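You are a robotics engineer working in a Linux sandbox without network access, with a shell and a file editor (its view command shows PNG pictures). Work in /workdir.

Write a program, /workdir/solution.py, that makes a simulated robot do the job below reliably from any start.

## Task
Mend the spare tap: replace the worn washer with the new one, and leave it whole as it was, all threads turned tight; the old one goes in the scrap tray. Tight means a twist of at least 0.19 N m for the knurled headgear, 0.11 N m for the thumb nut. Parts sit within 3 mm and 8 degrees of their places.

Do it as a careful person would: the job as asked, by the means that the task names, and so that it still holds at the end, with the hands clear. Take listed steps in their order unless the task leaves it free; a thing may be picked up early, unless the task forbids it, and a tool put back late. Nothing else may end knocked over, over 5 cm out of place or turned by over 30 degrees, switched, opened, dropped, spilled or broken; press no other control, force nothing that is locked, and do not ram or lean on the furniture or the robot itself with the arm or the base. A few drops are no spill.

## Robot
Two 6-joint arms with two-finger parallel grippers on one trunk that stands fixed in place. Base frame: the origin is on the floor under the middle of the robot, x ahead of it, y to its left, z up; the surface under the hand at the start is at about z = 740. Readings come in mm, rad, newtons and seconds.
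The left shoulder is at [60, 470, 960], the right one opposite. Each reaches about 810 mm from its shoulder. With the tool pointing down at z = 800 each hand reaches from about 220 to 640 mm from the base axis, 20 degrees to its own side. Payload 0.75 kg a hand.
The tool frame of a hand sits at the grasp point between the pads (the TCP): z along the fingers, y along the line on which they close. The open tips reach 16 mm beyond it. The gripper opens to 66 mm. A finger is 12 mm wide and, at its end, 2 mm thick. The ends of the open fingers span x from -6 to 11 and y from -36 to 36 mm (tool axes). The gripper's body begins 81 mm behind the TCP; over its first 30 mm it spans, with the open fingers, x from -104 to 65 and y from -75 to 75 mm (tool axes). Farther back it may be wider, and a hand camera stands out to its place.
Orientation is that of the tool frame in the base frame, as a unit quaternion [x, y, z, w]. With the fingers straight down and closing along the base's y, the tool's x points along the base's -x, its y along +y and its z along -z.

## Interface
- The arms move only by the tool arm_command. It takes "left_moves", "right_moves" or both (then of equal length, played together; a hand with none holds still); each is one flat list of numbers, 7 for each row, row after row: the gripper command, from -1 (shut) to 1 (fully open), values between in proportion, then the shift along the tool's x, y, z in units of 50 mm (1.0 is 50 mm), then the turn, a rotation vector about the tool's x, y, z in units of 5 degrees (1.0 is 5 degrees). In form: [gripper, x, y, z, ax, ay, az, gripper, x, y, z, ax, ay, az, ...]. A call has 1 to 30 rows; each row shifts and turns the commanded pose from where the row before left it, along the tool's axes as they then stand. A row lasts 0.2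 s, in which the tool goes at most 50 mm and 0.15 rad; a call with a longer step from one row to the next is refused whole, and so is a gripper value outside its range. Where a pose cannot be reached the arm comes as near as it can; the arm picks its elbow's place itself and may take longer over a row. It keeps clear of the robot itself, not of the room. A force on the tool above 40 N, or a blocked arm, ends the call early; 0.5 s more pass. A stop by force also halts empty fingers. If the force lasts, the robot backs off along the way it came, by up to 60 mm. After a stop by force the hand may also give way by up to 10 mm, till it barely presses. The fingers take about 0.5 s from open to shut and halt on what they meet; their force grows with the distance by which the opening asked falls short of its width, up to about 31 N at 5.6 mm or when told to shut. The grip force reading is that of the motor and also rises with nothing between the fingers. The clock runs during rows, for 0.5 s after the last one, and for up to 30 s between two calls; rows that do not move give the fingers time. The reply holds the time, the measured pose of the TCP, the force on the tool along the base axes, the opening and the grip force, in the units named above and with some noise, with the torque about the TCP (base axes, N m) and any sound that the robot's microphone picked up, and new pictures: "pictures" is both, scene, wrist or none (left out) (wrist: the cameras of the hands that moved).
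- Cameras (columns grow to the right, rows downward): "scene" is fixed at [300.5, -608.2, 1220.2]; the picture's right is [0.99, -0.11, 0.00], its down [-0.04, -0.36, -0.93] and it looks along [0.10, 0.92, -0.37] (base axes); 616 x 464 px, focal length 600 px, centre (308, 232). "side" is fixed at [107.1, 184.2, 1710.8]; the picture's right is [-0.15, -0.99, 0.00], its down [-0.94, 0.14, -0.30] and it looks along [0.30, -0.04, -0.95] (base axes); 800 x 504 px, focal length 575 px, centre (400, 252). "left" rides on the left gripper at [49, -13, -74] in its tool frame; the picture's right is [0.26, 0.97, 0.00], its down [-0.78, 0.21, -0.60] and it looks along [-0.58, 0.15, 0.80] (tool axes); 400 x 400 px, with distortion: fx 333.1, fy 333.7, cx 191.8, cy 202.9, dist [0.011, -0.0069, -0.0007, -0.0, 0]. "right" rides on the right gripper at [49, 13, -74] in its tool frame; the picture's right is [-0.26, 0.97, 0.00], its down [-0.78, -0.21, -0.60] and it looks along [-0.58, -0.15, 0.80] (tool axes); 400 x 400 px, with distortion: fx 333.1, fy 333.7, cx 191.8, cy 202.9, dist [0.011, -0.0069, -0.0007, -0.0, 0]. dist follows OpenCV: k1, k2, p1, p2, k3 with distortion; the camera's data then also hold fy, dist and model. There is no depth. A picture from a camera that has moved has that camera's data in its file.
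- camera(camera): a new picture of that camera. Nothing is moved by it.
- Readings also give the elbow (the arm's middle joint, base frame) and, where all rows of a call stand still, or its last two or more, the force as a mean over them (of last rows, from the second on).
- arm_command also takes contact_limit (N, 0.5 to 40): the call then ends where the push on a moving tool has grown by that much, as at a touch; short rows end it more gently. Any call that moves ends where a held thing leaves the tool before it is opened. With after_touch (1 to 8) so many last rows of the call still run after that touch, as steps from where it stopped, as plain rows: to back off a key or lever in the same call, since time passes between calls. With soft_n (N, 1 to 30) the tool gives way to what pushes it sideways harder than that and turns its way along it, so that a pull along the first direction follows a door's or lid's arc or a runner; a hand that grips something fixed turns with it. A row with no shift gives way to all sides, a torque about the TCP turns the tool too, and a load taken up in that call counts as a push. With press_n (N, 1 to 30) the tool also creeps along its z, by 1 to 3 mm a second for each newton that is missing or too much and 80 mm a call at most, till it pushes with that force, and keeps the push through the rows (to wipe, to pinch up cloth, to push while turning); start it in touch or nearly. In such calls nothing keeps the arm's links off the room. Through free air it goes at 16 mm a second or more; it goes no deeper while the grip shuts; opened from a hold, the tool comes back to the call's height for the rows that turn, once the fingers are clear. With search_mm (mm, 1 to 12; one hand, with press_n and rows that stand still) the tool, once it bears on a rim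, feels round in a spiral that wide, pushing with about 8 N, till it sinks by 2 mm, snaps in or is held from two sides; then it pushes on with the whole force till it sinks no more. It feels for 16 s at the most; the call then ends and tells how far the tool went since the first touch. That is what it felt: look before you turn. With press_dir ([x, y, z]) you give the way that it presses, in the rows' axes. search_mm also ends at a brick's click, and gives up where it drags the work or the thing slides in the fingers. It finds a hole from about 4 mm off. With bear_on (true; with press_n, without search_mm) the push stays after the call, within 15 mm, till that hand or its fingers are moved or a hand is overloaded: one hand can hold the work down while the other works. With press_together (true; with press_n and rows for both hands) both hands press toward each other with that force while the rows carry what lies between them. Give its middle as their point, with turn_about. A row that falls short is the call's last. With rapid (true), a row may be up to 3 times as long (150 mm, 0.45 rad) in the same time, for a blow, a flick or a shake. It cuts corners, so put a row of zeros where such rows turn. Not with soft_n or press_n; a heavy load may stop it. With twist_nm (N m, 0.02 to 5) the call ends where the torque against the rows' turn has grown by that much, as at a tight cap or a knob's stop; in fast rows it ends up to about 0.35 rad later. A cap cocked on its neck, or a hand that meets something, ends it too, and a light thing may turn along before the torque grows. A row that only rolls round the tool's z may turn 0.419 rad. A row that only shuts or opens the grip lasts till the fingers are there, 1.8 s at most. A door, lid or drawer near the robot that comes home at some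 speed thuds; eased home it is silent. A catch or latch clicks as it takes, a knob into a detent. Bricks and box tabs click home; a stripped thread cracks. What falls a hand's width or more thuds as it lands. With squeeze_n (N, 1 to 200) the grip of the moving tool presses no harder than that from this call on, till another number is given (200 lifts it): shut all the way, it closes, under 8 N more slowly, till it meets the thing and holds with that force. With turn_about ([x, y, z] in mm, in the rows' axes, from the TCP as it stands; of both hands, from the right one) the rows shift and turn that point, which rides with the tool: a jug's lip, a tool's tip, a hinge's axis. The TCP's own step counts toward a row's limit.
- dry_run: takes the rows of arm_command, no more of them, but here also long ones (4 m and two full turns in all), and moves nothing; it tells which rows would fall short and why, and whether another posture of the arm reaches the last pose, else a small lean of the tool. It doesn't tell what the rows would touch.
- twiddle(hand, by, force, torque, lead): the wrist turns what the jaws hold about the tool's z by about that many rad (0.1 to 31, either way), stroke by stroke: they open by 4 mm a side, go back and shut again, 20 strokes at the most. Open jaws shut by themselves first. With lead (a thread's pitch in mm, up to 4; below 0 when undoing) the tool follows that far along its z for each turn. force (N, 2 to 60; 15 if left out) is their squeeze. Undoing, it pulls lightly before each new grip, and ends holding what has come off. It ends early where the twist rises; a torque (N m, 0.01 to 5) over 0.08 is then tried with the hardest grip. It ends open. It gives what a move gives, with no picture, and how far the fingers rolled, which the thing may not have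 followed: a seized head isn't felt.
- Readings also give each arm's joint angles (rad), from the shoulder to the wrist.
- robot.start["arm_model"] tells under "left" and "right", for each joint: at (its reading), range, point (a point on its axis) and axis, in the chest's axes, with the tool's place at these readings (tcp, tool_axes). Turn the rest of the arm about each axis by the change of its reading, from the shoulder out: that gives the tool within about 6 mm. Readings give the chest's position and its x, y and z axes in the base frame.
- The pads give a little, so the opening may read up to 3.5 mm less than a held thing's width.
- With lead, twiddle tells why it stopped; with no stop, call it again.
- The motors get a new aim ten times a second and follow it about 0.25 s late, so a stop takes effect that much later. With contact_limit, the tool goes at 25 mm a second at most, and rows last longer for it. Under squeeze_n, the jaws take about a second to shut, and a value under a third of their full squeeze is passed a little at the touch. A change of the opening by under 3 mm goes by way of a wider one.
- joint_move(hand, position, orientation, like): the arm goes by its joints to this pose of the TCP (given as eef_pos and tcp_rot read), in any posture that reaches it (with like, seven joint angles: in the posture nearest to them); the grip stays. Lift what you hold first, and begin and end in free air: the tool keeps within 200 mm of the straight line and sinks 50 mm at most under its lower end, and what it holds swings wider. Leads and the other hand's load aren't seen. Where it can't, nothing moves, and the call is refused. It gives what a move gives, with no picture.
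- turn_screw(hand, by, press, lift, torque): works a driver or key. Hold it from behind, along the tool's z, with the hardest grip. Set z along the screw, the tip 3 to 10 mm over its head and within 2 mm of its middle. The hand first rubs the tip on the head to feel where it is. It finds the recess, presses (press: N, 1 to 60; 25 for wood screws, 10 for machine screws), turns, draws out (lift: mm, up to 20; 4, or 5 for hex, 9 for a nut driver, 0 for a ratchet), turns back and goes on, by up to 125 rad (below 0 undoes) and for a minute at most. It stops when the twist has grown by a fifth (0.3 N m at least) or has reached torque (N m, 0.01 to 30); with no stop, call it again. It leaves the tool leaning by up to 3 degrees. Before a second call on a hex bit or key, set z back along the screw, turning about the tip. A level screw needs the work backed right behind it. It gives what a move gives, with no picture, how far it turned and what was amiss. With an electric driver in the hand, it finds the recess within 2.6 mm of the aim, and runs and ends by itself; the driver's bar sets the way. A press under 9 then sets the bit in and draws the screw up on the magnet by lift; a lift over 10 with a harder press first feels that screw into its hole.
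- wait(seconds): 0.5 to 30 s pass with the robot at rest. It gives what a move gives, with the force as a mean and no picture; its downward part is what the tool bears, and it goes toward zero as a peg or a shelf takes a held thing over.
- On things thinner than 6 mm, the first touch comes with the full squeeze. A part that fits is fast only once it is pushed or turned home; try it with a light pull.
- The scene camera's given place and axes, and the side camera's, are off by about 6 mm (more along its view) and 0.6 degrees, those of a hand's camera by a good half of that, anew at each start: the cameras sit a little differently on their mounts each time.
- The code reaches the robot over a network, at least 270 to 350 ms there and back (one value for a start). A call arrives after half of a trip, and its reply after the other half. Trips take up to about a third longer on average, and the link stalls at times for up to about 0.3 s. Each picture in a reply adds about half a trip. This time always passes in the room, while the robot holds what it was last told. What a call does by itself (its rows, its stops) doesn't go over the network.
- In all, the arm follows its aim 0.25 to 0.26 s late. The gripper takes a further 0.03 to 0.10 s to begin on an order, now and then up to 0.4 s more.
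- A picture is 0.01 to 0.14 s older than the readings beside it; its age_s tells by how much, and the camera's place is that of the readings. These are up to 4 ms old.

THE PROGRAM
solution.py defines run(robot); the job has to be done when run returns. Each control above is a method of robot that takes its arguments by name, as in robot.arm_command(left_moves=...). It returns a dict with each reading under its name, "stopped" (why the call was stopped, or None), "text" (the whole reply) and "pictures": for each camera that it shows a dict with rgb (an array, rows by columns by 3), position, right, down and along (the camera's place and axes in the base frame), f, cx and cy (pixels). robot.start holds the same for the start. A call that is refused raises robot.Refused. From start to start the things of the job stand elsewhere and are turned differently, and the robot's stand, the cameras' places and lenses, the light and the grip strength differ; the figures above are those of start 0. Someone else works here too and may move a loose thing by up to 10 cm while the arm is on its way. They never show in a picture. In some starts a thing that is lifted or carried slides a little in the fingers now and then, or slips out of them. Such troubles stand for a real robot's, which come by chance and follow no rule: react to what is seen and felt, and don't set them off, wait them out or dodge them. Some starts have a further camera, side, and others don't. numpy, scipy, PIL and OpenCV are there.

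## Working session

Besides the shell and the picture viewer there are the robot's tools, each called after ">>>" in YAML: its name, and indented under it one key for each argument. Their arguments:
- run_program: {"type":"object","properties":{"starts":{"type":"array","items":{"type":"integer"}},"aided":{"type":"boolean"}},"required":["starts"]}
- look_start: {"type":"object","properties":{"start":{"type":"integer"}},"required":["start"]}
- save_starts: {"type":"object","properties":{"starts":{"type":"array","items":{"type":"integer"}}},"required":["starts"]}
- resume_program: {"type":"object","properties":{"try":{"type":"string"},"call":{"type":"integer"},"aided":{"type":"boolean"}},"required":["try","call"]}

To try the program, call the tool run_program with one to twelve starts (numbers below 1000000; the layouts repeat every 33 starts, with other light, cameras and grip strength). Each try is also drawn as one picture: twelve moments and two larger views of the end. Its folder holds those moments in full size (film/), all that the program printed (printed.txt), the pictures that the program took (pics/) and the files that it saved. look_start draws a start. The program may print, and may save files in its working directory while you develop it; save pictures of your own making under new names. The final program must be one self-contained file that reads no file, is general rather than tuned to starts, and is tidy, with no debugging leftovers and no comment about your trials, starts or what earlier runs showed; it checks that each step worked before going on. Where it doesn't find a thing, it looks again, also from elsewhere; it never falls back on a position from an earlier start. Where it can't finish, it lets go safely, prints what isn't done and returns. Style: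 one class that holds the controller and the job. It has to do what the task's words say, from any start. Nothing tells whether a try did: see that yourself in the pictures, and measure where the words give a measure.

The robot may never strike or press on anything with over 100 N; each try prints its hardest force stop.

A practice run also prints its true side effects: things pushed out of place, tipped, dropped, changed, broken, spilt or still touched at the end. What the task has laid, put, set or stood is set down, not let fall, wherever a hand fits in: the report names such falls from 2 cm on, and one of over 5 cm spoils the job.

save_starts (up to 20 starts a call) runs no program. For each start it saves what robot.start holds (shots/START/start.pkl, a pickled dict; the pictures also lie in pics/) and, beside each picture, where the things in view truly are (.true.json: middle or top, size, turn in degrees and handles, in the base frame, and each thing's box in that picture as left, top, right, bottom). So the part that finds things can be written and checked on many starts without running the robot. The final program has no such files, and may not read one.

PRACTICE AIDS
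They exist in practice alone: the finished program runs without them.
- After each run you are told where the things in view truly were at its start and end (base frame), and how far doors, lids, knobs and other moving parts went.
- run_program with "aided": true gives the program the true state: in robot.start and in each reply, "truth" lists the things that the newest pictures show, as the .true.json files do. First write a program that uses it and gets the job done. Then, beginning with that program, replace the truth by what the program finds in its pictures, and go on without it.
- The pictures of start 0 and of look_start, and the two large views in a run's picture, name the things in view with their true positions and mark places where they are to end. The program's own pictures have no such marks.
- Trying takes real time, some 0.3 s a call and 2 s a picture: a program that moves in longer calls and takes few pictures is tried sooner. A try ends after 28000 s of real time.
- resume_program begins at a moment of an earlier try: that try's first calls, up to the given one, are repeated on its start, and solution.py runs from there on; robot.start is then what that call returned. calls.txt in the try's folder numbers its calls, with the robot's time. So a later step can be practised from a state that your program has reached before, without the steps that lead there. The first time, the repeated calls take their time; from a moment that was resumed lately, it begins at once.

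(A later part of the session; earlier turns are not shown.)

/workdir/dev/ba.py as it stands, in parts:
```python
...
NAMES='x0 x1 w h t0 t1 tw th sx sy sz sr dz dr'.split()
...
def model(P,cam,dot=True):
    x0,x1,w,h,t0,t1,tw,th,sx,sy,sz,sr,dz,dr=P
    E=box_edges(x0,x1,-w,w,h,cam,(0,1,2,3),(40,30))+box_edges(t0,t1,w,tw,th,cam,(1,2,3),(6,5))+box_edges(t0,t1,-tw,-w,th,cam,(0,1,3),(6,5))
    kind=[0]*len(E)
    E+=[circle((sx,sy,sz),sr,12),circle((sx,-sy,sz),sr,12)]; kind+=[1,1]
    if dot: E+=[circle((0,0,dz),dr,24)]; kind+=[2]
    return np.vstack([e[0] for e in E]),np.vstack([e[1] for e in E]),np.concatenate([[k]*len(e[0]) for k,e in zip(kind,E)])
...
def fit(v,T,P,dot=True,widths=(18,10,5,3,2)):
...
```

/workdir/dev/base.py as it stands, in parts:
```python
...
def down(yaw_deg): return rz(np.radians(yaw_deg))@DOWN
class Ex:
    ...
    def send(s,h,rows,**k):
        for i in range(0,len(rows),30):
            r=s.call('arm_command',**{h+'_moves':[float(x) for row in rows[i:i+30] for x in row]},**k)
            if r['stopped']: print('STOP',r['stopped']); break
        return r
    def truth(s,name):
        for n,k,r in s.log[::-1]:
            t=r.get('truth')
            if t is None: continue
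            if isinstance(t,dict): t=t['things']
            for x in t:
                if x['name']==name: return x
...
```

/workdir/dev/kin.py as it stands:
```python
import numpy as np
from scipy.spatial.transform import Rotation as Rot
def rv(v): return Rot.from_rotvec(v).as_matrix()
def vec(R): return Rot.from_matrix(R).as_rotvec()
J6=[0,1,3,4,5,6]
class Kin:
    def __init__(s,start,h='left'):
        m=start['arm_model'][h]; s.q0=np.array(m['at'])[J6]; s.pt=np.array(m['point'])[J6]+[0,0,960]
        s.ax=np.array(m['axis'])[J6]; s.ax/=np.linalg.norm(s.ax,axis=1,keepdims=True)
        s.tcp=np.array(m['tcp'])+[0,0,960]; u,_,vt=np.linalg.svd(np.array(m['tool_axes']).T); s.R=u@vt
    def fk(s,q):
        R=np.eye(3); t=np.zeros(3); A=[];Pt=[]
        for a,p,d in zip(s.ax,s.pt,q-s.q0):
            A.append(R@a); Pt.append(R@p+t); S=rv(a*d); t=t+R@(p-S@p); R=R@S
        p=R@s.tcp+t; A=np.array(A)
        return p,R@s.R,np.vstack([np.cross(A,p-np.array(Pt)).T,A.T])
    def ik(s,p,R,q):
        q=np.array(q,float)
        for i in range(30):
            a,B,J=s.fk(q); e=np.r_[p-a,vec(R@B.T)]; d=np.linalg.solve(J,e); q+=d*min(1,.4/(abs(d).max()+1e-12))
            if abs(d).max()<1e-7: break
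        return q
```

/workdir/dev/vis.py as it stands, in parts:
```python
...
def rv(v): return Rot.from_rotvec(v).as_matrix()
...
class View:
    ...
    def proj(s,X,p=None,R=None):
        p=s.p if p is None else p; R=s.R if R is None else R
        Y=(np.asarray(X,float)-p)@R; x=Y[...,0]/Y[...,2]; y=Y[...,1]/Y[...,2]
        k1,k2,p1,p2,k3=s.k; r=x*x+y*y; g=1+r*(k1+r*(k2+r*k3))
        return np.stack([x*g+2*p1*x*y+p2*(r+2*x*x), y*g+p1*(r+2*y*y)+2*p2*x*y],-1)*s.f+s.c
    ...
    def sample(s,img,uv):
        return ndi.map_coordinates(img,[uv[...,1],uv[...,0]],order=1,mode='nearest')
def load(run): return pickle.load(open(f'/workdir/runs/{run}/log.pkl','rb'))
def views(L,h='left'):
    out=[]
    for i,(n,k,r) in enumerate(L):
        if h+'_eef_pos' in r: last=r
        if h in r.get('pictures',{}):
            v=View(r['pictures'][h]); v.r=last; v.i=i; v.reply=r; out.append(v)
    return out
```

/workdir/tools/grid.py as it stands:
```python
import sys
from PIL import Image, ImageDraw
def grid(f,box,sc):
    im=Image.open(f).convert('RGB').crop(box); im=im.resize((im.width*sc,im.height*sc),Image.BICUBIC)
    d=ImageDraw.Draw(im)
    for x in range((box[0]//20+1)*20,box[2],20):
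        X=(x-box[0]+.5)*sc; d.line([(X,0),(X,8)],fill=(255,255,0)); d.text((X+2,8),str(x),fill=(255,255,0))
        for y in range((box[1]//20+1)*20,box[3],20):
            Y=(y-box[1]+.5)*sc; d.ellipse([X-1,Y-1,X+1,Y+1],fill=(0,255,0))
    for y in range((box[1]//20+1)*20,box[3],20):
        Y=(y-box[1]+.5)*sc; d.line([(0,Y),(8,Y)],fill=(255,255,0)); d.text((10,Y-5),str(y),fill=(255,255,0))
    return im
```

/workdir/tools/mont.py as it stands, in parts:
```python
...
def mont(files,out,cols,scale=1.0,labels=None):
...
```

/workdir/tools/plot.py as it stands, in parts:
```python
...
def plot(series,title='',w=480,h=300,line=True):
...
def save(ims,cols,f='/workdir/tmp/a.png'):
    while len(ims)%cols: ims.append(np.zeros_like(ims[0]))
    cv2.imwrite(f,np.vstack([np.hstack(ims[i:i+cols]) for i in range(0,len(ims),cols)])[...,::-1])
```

View /workdir/tmp/a.png

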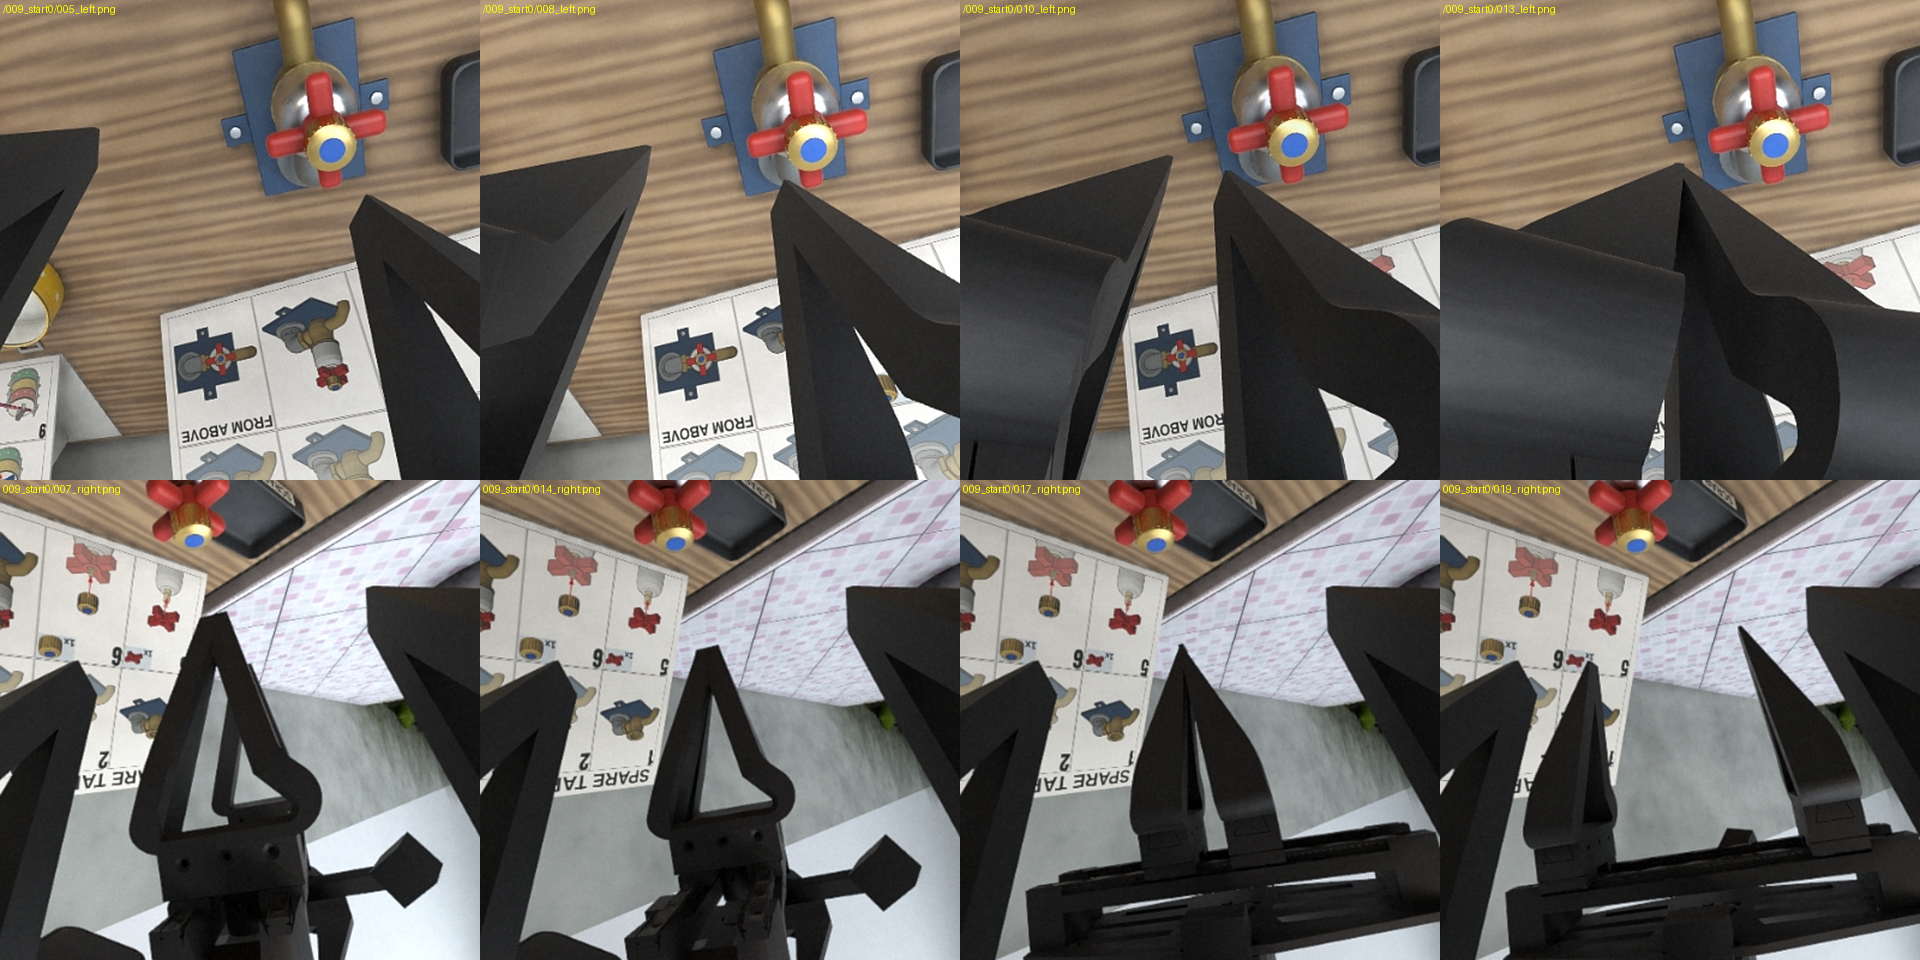

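```bash
cd /workdir; cat > tmp/t2.py <<'E'
import sys; sys.path[:0]=['dev','tools']
from vis import *; from kin import *; from plot import *
S=[[] for j in range(6)]
for run in ('006_start1','006_start2'):
    am,D=pickle.load(open(f'runs/{run}/D.pkl','rb')); K=Kin({'arm_model':am})
    QC=np.array([d[0] for d in D])
    Q=np.array([K.ik(np.array(r['left_eef_pos']),Rot.from_quat(r['left_tcp_rot']).as_matrix(),qc) for qc,r in D])
    tau=np.array([K.fk(q)[2].T@np.r_[np.array(r.get('left_mean force',r['left_wrist_force']))/1000,r['left_torque']] for q,(qc,r) in zip(Q,D)])
    for j in range(6):
        S[j].append((1000*(QC-Q)[:,j],tau[:,j])); c=np.polyfit(tau[:,j],1000*(QC-Q)[:,j],1); print(j,c,np.std(np.polyval(c,tau[:,j])-1000*(QC-Q)[:,j]),np.percentile(tau[:,j],[5,95]))
save([plot(S[j],f'j{j} lag vs tau',line=False) for j in range(6)],3)
E
python3 tmp/t2.py
python3 - <<'E'
import sys; sys.path.insert(0,'/workdir/tools')
from grid import *; from mont import mont
from PIL import ImageEnhance
import glob, numpy as np
F=sorted(glob.glob('/workdir/runs/009_start0/pics/*_left.png'))[1:]
def g(f,b):
    im=grid(f,b,6); return Image.fromarray((255*(np.asarray(im)/255.)**.55).astype(np.uint8))
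mont([g(F[0],(30,90,110,170)),g(F[1],(90,105,170,185)),g(F[2],(130,115,210,195)),g(F[0],(270,145,350,225)),g(F[1],(220,135,300,215)),g(F[2],(190,125,270,205))],'/workdir/tmp/b.png',3)
E
```

```text
0 [-17.15  -0.78] 3.1592442332885136 [-0.34  0.3 ]
1 [ 2.06 -9.59] 10.270968610677043 [-0.69  1.54]
2 [-2.84  1.61] 4.627505685125344 [-3.02  3.09]
3 [-9.17  7.23] 2.561811058376882 [-0.22  0.23]
4 [-0.18 -4.06] 3.569401976793475 [-2.15  1.93]
5 [-59.68  -2.22] 3.4891352676356826 [-0.11  0.1 ]
0 [-18.01  -1.7 ] 2.4109611696091604 [-0.27  0.26]
1 [ 1.5  -8.67] 9.770917929608911 [-0.56  1.64]
2 [-2.4  -0.03] 4.108954226637004 [-3.    3.01]
3 [-9.52 10.95] 2.7562674094401713 [-0.22  0.21]
4 [-0.43 -1.5 ] 3.613609880058921 [-2.13  1.87]
5 [-53.45  -4.72] 3.4035919350564825 [-0.11  0.09]
```

View /workdir/tmp/b.png

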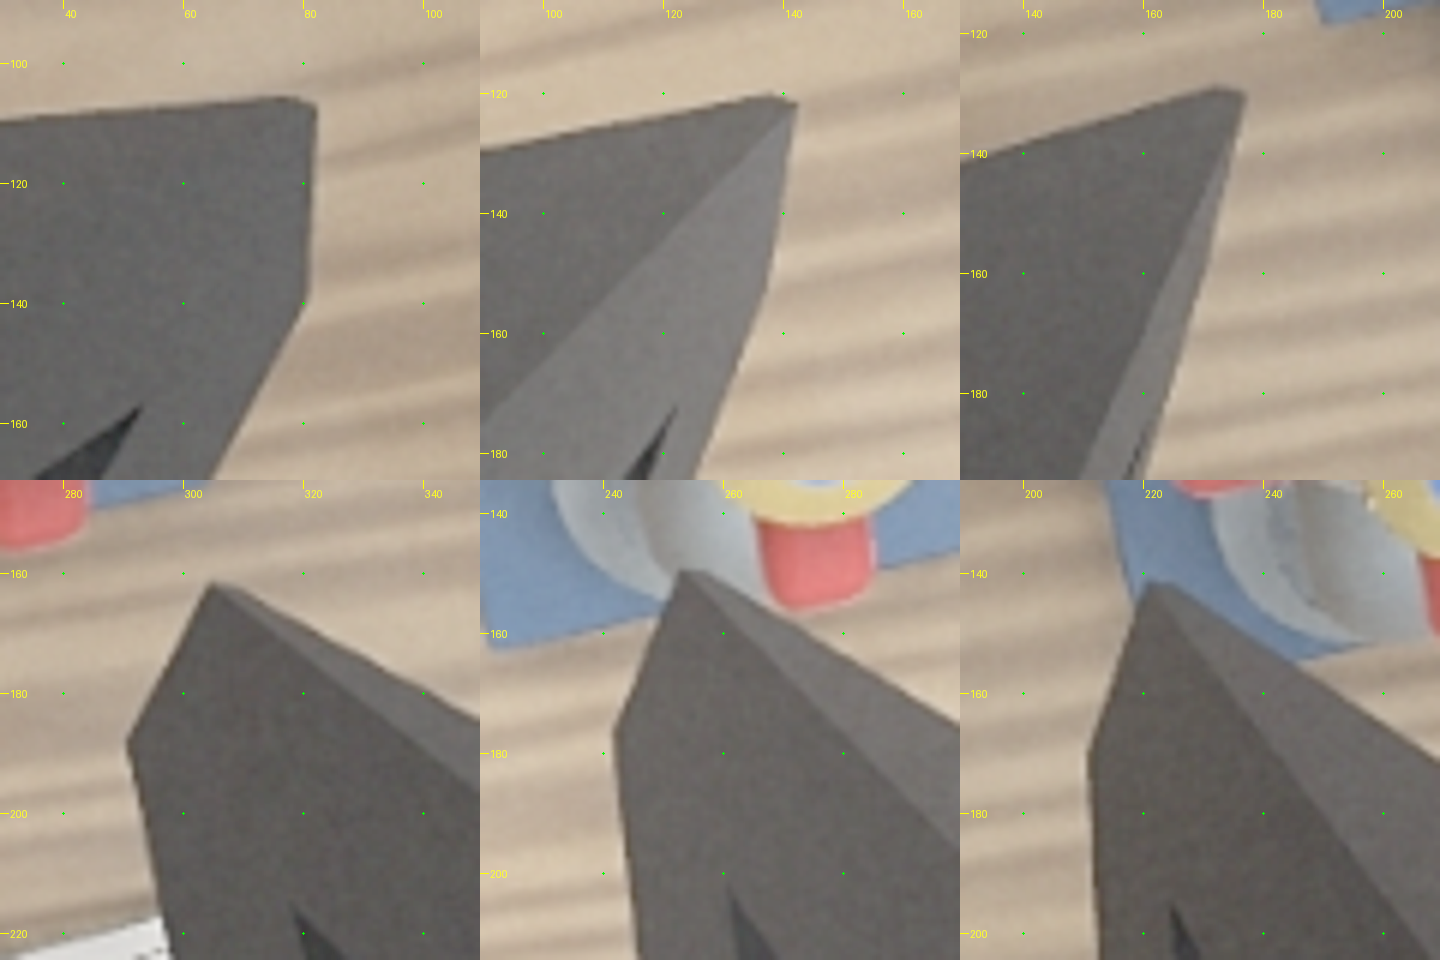

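```bash
cd /workdir; cat > tmp/t5.py <<'E'
import sys; sys.path[:0]=['dev','tools']
from vis import *
V=views(load('009_start0'))[1:]
v=V[0]; tcp=np.array(v.r['left_eef_pos']); Rt=Rot.from_quat(v.r['left_tcp_rot']).as_matrix()
print('mount',Rt.T@(v.p-tcp),'\n',(Rt.T@v.R).T.round(4).tolist())
v.p=Rt.T@(v.p-tcp)+[-0.26,0.09,0.18]; v.R=Rt.T@v.R@rv(np.radians([.34,-.08,-.03]))
W=[66,33,13]
for name,sg,obs in (('LA',-1,[(82.3,106.8),(142.5,121.7),(177,130)]),('LB',-1,[(80.7,139),(137.3,152.5)]),('RA',1,[(304.7,161.3),(252.7,149.3),(220.3,141.3)]),('RB',1,[(290.3,187.8),(241.5,176.7),(210.5,170)])):
    s=least_squares(lambda x:np.concatenate([v.proj(x+[0,sg*w/2,0])-o for w,o in zip(W,obs)]),np.zeros(3)); print(name,s.x,s.fun)
M=[]
for s in range(40):
    d=pickle.load(open(f'shots/{s}/start.pkl','rb')); v=View(d['pictures']['left']); tcp=np.array(d['left_eef_pos']); Rt=Rot.from_quat(d['left_tcp_rot']).as_matrix()
    M.append(np.r_[Rt.T@(v.p-tcp),(Rt.T@v.R).T.ravel()])
print(np.mean(M,0).round(4).tolist(),np.std(M,0))
E
python3 tmp/t5.py
```

```text
mount [ 48.32 -13.26 -75.01] 
 [[0.2579, 0.9662, -0.0023], [-0.7755, 0.2056, -0.5969], [-0.5762, 0.1557, 0.8023]]
LA [ 8.74 -0.45 13.98] [ 0.1  -0.13 -0.16 -0.09  0.06  0.23]
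LB [-1.03 -0.23 13.78] [-0.03  0.13  0.03 -0.13]
RA [ 9.12 -0.72 13.06] [-0.17  0.5   0.18 -0.22 -0.01 -0.27]
RB [-0.98 -0.54 13.58] [-0.04  0.3  -0.1   0.08  0.14 -0.37]
[48.6706, -12.8028, -74.8061, 0.2562, 0.9666, 0.0003, -0.7755, 0.2058, -0.5969, -0.5771, 0.1527, 0.8023] [0.28 0.32 0.21 0.   0.   0.   0.   0.   0.   0.   0.   0.  ]
```

```bash
cd /workdir; cat > solution.py <<'E'
import sys; sys.path.insert(0,'/workdir/dev')
from base import *
from kin import Kin,J6
def run(robot):
    e=Ex(robot); K=Kin(robot.start)
    T=np.array(e.truth('thumb nut')['centre']); T[2]=740
    e.go([287,-150,1080],down(0),'right')
    e.go(T+[0,0,280],down(-45))
    q=np.array(e.r['left_joint angles'])[J6]
    q=K.ik(T+[0,0,220],down(-45),q); D=[]
    def go(qq):
        p,R,_=K.fk(qq); p0,R0=e.cmd['left']
        rows=e.rows(p0,R0,p,R@rv([0,0,.04]),1)+[[1,0,0,0,0,0,-np.degrees(.04)/5]]
        r=e.send('left',rows); e.cmd['left']=(p,R); D.append((qq.copy(),r))
    go(q)
    for js in ((0,1.5),(1,2.5),(2,2),(3,2),(4,2)):
        j,st=js
        for k in [1]*10+[-1]*12+[1]*2:
            q[j]+=k*st/1000; go(q)
    pickle.dump((robot.start['arm_model'],D),open('D.pkl','wb'))
E
```

```text
(no output)
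```

>>> run_program:
  starts: [1]
  aided: true

```text
start 1: the program ran to its end; ended at 158 s after 123 calls; force stops 0; side effects: none; picture: runs/010_start1/film.png
truly, at the start (base frame, mm): new washer middle [454.0, 12.0, 759.0], turned 89.0 degrees; bell cover middle [336.0, 100.0, 838.0], turned -90.0 degrees; cross handle middle [336.0, 100.0, 870.0], turned -90.0 degrees; thumb nut middle [336.0, 100.0, 885.0], turned -90.0 degrees; scrap top [391.0, 265.0, 744.0], turned -88.0 degrees; scrap tray middle [391.0, 265.0, 753.0], turned -88.0 degrees; red tin middle [291.0, -235.0, 763.0], turned 0.0 degrees; yellow tin middle [471.0, -235.0, 763.0], turned 0.0 degrees; tap leaflet middle [633.0, 81.0, 873.0], turned -101.0 degrees
truly, at the end (base frame, mm): new washer middle [454.0, 12.0, 759.0], turned 89.0 degrees; bell cover middle [336.0, 100.0, 838.0], turned -90.0 degrees; cross handle middle [336.0, 100.0, 870.0], turned -90.0 degrees; thumb nut middle [336.0, 100.0, 885.0], turned -90.0 degrees; scrap top [391.0, 265.0, 744.0], turned -88.0 degrees; scrap tray middle [391.0, 265.0, 753.0], turned -88.0 degrees; tap leaflet middle [633.0, 81.0, 873.0], turned -101.0 degrees; red tin middle [291.0, -235.0, 763.0], turned 0.0 degrees; yellow tin middle [471.0, -235.0, 763.0], turned 0.0 degrees; rice rack middle [331.0, -375.0, 755.0], turned -90.0 degrees
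```

```bash
cd /workdir; cat > tmp/t2.py <<'E'
import sys; sys.path[:0]=['dev','tools']
from vis import *; from kin import *; from plot import *
am,D=pickle.load(open(f'runs/010_start1/D.pkl','rb')); K=Kin({'arm_model':am})
QC=np.array([d[0] for d in D]); QR=np.array([d[1]['left_joint angles'] for d in D])[:,J6]
Q=np.array([K.ik(np.array(r['left_eef_pos']),Rot.from_quat(r['left_tcp_rot']).as_matrix(),qc) for qc,r in D])
n=np.arange(len(D))
X=np.array([r['left_eef_pos'] for qc,r in D]); XC=np.array([K.fk(q)[0] for q in QC])
save([plot([(n,1000*(QC[:,j]-QC[0,j])),(n,1000*(Q[:,j]-QC[0,j])),(n,1000*(QR[:,j]-QC[0,j]))],f'j{j}',w=500,h=220) for j in range(6)]+[plot([(n,XC[:,j]-XC[0,j]),(n,X[:,j]-XC[0,j])],'xyz'[j],w=500,h=220) for j in range(3)],3)
E
python3 tmp/t2.py
```

```text
(no output)
```

View /workdir/tmp/a.png

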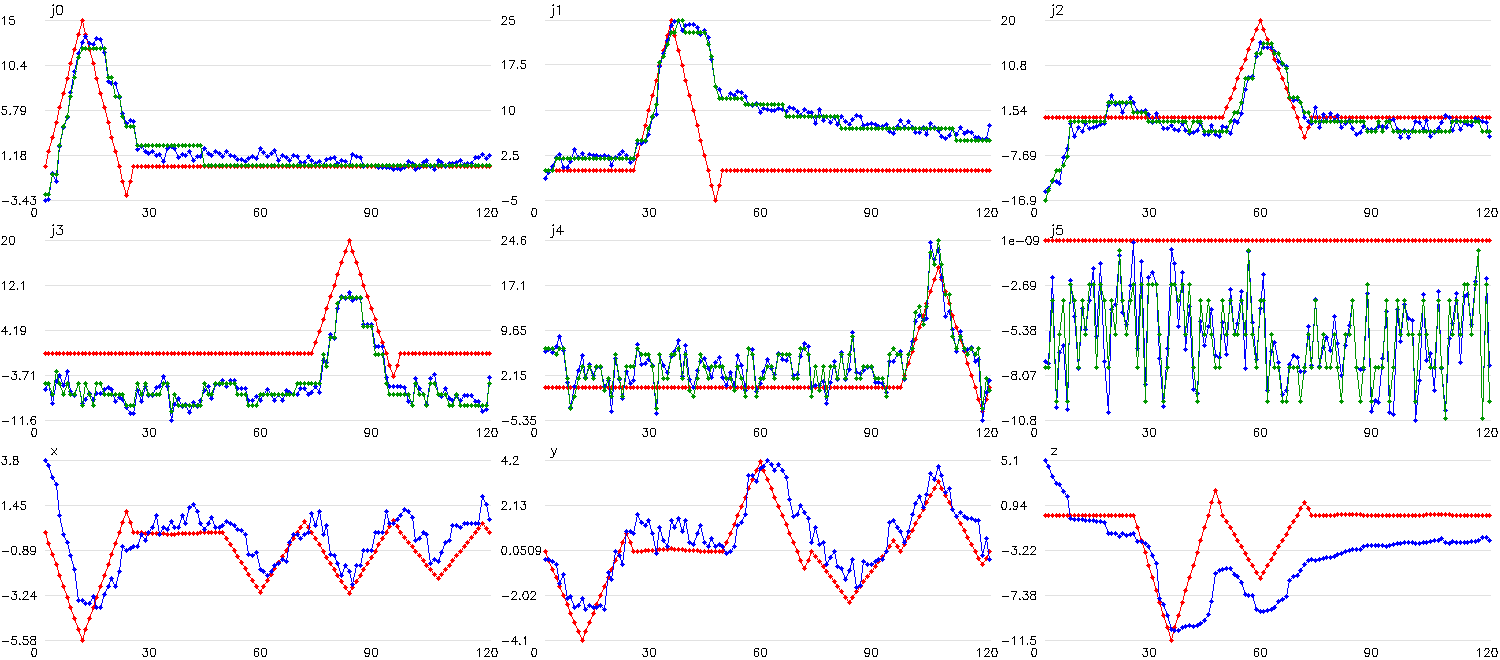

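```bash
cd /workdir; cat > tmp/t6.py <<'E'
import sys; sys.path[:0]=['dev','tools']
from ba import *; from kin import Kin,J6
# joint refit of plate model + finger model + per-start calibration
P=np.load('tmp/P.npy')
MT=np.array([48.67,-12.8,-74.81]); u,_,vt=np.linalg.svd(np.array([0.2562, 0.9666, 0.0003, -0.7755, 0.2058, -0.5969, -0.5771, 0.1527, 0.8023]).reshape(3,3).T); MR=u@vt
F0=np.array([9,-1,13.7, -7,1.0, 14.5,8.0,1.5])
def finger(F,w):
    xa,xb,z,xc,yc,xd,yd,ya=F; X=[];D=[];S=[]
    for sg in (-1,1):
        A=np.array([xa,sg*w/2,z]);B=np.array([xb,sg*w/2,z]);C=np.array([xc,sg*(w/2+yc),z-20]);A2=A+[0,sg*ya,0];Dd=np.array([xd,sg*(w/2+yd),z-20])
        for a,b,n in ((A,B,8),(B,C,10),(Dd,A2,10)):
            t=np.linspace(.15,.85,n)[:,None]; X.append(a+(b-a)*t); D.append(np.tile((b-a)/np.linalg.norm(b-a),(n,1))); S+=[sg]*n
    return np.vstack(X),np.vstack(D),np.array(S)
def fmeas(v,F,w,p,R,W):
    X,D,S=finger(F,w); u=v.proj(X,p,R); t=v.proj(X+D,p,R)-u; t/=np.linalg.norm(t,axis=1,keepdims=True); n=np.c_[-t[:,1],t[:,0]]*S[:,None]
    s=np.arange(-W-3,W+3.01,.5); Q=u[:,None]+n[:,None]*s[None,:,None]
    g=v.sample(cv2.GaussianBlur(v.rgb.max(2),(0,0),.7),Q); d=np.pad(g[:,2:]-g[:,:-2],((0,0),(1,1)))
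    ok=(np.roll(g,5,1)<70)&(np.roll(g,-5,1)>85); ok[:,:6]=ok[:,-6:]=False
    dd=np.where(ok,d,0); k=np.clip(dd.argmax(1),1,len(s)-2); i=np.arange(len(k)); good=dd[i,k]>10
    a,b,c=d[i,k-1],d[i,k],d[i,k+1]; off=s[k]+.5*np.clip((a-c)/(2*(a-2*b+c)-1e-9),-1,1)
    return np.nonzero(good)[0],(u+n*off[:,None])[good],n[good]
RUNS=[]
for run,T in (('005_start0',(436,100)),('007_start1',(336,100)),('007_start4',(386,150)),('007_start6',(436,100))):
    L=load(run); K=Kin(L[0][2]); T=np.array([*T,740.]); V=views(L)[1:]; G=[]; prev=None
    for v in V:
        tcp=np.array(v.r['left_eef_pos'])
        if prev is not None:
            E=prev.R@prev.R0.T; v.R=E@v.R0; v.p=tcp+E@(v.p0-tcp)+prev.d
        q=fit(v,T,P,widths=(30,18,10,5,3,2))
        if q and q[0]>60 and q[1]<.3 and abs(v.r['left_joint angles'][5])>.3:
            E=v.R@v.R0.T; v.d=v.p+E@(tcp-v.p0)-tcp; prev=v; G.append(v)
            v.tcp=tcp; v.q=np.array(v.r['left_joint angles'])[J6]; v.J=K.fk(v.q)[2]; v.T=T; v.side=v.p-T
    FV=V[:3]+(views(load('009_start0'))[2:4] if run[-1]=='0' else [])
    RUNS.append((G,FV))
def pose(x,v):
    d=v.J@(x[:6]/200); E=rv(d[3:]); t=v.tcp+x[6:9]+d[:3]
    return t+E@(v.p0-v.tcp+v.R0@MR.T@x[9:12]),E@v.R0@rv(x[12:15]/200)
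# plate with separate bottom height: shift whole model by zb
def plate(Q,zb,v):
    X=model(Q,v.side)[0][v.m[0]].copy(); X[X[:,2]==0,2]=zb; return X+v.T
F=F0.copy(); XS=np.zeros((4,15)); zb=0.
for it,W in enumerate((20,8,3,2)):
    for (G,FV),x in zip(RUNS,XS):
        for v in FV: v.fm=fmeas(v,F,v.r['left_width'],MT+x[9:12],MR@rv(x[12:15]/200),W)
    free=[i for i,n in enumerate(NAMES) if n!='dz']; nf=len(free)
    def res(y):
        Q=P.copy(); Q[free]=y[:nf]; zb=y[nf]; F=y[nf+1:nf+9]; XS=y[nf+9:].reshape(4,15); out=[]
        for (G,FV),x in zip(RUNS,XS):
            for v in G:
                p,R=pose(x,v); X=plate(Q,zb,v); r=((v.proj(X,p,R)-v.m[1])*v.m[2]).sum(1)/.15
                if not hasattr(v,'Pj'):
                    Jn=np.array([((v.proj(X,p+e[:3],rv(e[3:]/200)@R)-v.proj(X,p,R))*v.m[2]).sum(1)/.15 for e in np.eye(6)*.25]).T
                    U,S,_=np.linalg.svd(Jn,full_matrices=False); v.Pj=(U,1-1/np.sqrt(1+S**2))
                out.append(r-v.Pj[0]@(v.Pj[1]*(v.Pj[0].T@r)))
            for v in FV: out.append(((v.proj(finger(F,v.r['left_width'])[0][v.fm[0]],MT+x[9:12],MR@rv(x[12:15]/200))-v.fm[1])*v.fm[2]).sum(1)/(W/4))
            out.append(x/np.r_[[8]*6,[5]*3,[2]*3,[.8]*3])
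        return np.concatenate(out+[(F-F0)/3])
    s=least_squares(res,np.r_[P[free],zb,F,XS.ravel()],loss='soft_l1',max_nfev=12); y=s.x
    P[free]=y[:nf]; zb=y[nf]; F=y[nf+1:nf+9]; XS=y[nf+9:].reshape(4,15)
    print(dict(zip(NAMES,P.round(2).tolist())),zb,F,[len(v.fm[0]) for G,FV in RUNS for v in FV],np.median(abs(s.fun)))
for x,(G,FV) in zip(XS,RUNS): print(np.degrees(x[:6]/200),x[6:9],x[9:12],np.degrees(x[12:15]/200),[float(np.round(np.std(((v.proj(finger(F,v.r['left_width'])[0][v.fm[0]],MT+x[9:12],MR@rv(x[12:15]/200))-v.fm[1])*v.fm[2]).sum(1)),2)) for v in FV])
E
time python3 tmp/t6.py
```

```text
{'x0': -29.94, 'x1': 94.91, 'w': 44.89, 'h': 4.94, 't0': 17.98, 't1': 41.94, 'tw': 66.99, 'th': 3.11, 'sx': 29.95, 'sy': 57.08, 'sz': 6.38, 'sr': 4.45, 'dz': 153.0, 'dr': 5.99} 1.8980564171388892 [ 8.43 -1.68 15.15 -8.02  1.64 12.95  9.68  2.22] [54, 31, 36, 39, 52, 56, 52, 34, 56, 56, 46, 56, 56, 45] 0.5382666805221502
{'x0': -29.94, 'x1': 94.9, 'w': 44.89, 'h': 4.96, 't0': 17.98, 't1': 41.94, 'tw': 66.99, 'th': 3.13, 'sx': 29.95, 'sy': 57.07, 'sz': 6.4, 'sr': 4.45, 'dz': 153.0, 'dr': 5.99} 1.91722290601745 [ 8.41 -1.51 15.27 -8.22  1.76 12.61 10.26  2.03] [54, 33, 32, 38, 53, 56, 54, 35, 56, 56, 46, 56, 56, 46] 0.5371965549688233
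{'x0': -29.93, 'x1': 94.88, 'w': 44.88, 'h': 4.98, 't0': 17.97, 't1': 41.93, 'tw': 66.98, 'th': 3.15, 'sx': 29.95, 'sy': 57.07, 'sz': 6.42, 'sr': 4.45, 'dz': 153.0, 'dr': 5.99} 1.9373070632399054 [ 8.44 -1.51 15.3  -8.27  1.77 12.49 10.49  1.96] [54, 32, 32, 38, 53, 56, 54, 35, 56, 56, 45, 56, 56, 46] 0.5386442006069608
{'x0': -29.93, 'x1': 94.88, 'w': 44.88, 'h': 4.98, 't0': 17.97, 't1': 41.93, 'tw': 66.97, 'th': 3.15, 'sx': 29.95, 'sy': 57.06, 'sz': 6.42, 'sr': 4.45, 'dz': 153.0, 'dr': 5.99} 1.9405555946883373 [ 8.44 -1.52 15.31 -8.27  1.77 12.51 10.4   1.99] [54, 32, 32, 38, 53, 56, 54, 35, 56, 56, 46, 56, 56, 46] 0.5526828082300812
[-0.61  0.18 -0.08  2.7  -0.39 -0.  ] [0.32 4.62 0.23] [-0.67  0.37  1.25] [ 0.32 -0.15  0.09] [0.16, 0.14, 0.16, 0.15, 0.32]
[ 0.55 -0.09  0.12 -1.37  0.5   3.83] [ 3.02 -0.16 -1.29] [-1.04 -0.46  3.11] [-0.04  0.03 -0.53] [0.19, 0.15, 0.17]
[ 0.83  0.22 -0.61 -2.37  2.05 -2.03] [ 5.32 -1.18 -1.25] [0.13 1.22 1.66] [ 0.05 -0.13 -0.12] [0.18, 0.14, 0.34]
[ 0.59 -0.01 -0.38 -1.89 -0.2   1.69] [-1.41 -2.06 -2.57] [0.34 1.17 1.29] [ 0.03  0.19 -0.02] [0.15, 0.16, 0.15]
real	0m54.894s
user	0m57.891s
sys	0m0.317s
```

```bash
cd /workdir; cat > tmp/t7.py <<'E'
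src=open('tmp/t6.py').read().split('RUNS=[]')[0]; exec(src)
F=np.array([ 8.44,-1.52,15.31,-8.27,1.77,12.51,10.4,1.99]); O=[]
for s in range(40):
    d=pickle.load(open(f'shots/{s}/start.pkl','rb')); v=View(d['pictures']['left']); x=np.zeros(6)
    for W in (30,20,8,3,2):
        m=fmeas(v,F,66,MT+x[:3],MR@rv(x[3:]/200),W)
        r=least_squares(lambda x:np.r_[((v.proj(finger(F,66)[0][m[0]],MT+x[:3],MR@rv(x[3:]/200))-m[1])*m[2]).sum(1)/(W/6),x/[3,3,3,.7,.7,.7]],x,loss='soft_l1'); x=r.x
    O.append(np.r_[x,len(m[0]),np.median(abs(r.fun))])
O=np.array(O); print(O[:12]); G=O[O[:,6]>25]; print(len(G),G.mean(0),G.std(0),abs(G).max(0))
E
python3 tmp/t7.py
```

```text
[[-0.54  0.12  1.43  0.6  -0.2   0.17 53.    0.23]
 [-1.22 -0.42  3.08  0.28  0.1  -1.84 56.    0.3 ]
 [ 3.76 -1.32 -2.64  0.15  0.01 -0.76 56.    0.26]
 [-1.06 -0.18 -0.8  -0.34  0.69  0.   56.    0.36]
 [ 0.09  0.97  1.73  0.1  -0.01 -0.42 43.    0.29]
 [ 3.27  1.2  -0.08  0.14  0.35 -0.07 56.    0.24]
 [ 0.45  1.26  1.16  0.09  0.42 -0.16 54.    0.22]
 [ 0.74  2.53  7.39  0.41  0.12  0.3  56.    0.24]
 [-2.87  2.23  0.94 -0.38  0.14  0.07 52.    0.4 ]
 [-3.22  0.09  2.59  0.1  -0.08 -1.7  50.    0.22]
 [-0.63  0.59 -2.55  0.24  0.39 -0.73 56.    0.35]
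 [ 0.45  1.27 -2.19 -0.19  0.7  -0.06 56.    0.25]]
40 [ 0.2   0.32  0.31  0.18  0.07 -0.11 54.23  0.31] [2.57 1.67 3.48 0.39 0.29 1.18 3.27 0.11] [ 7.66  4.13 15.04  1.63  0.7   5.89 56.    0.81]
```

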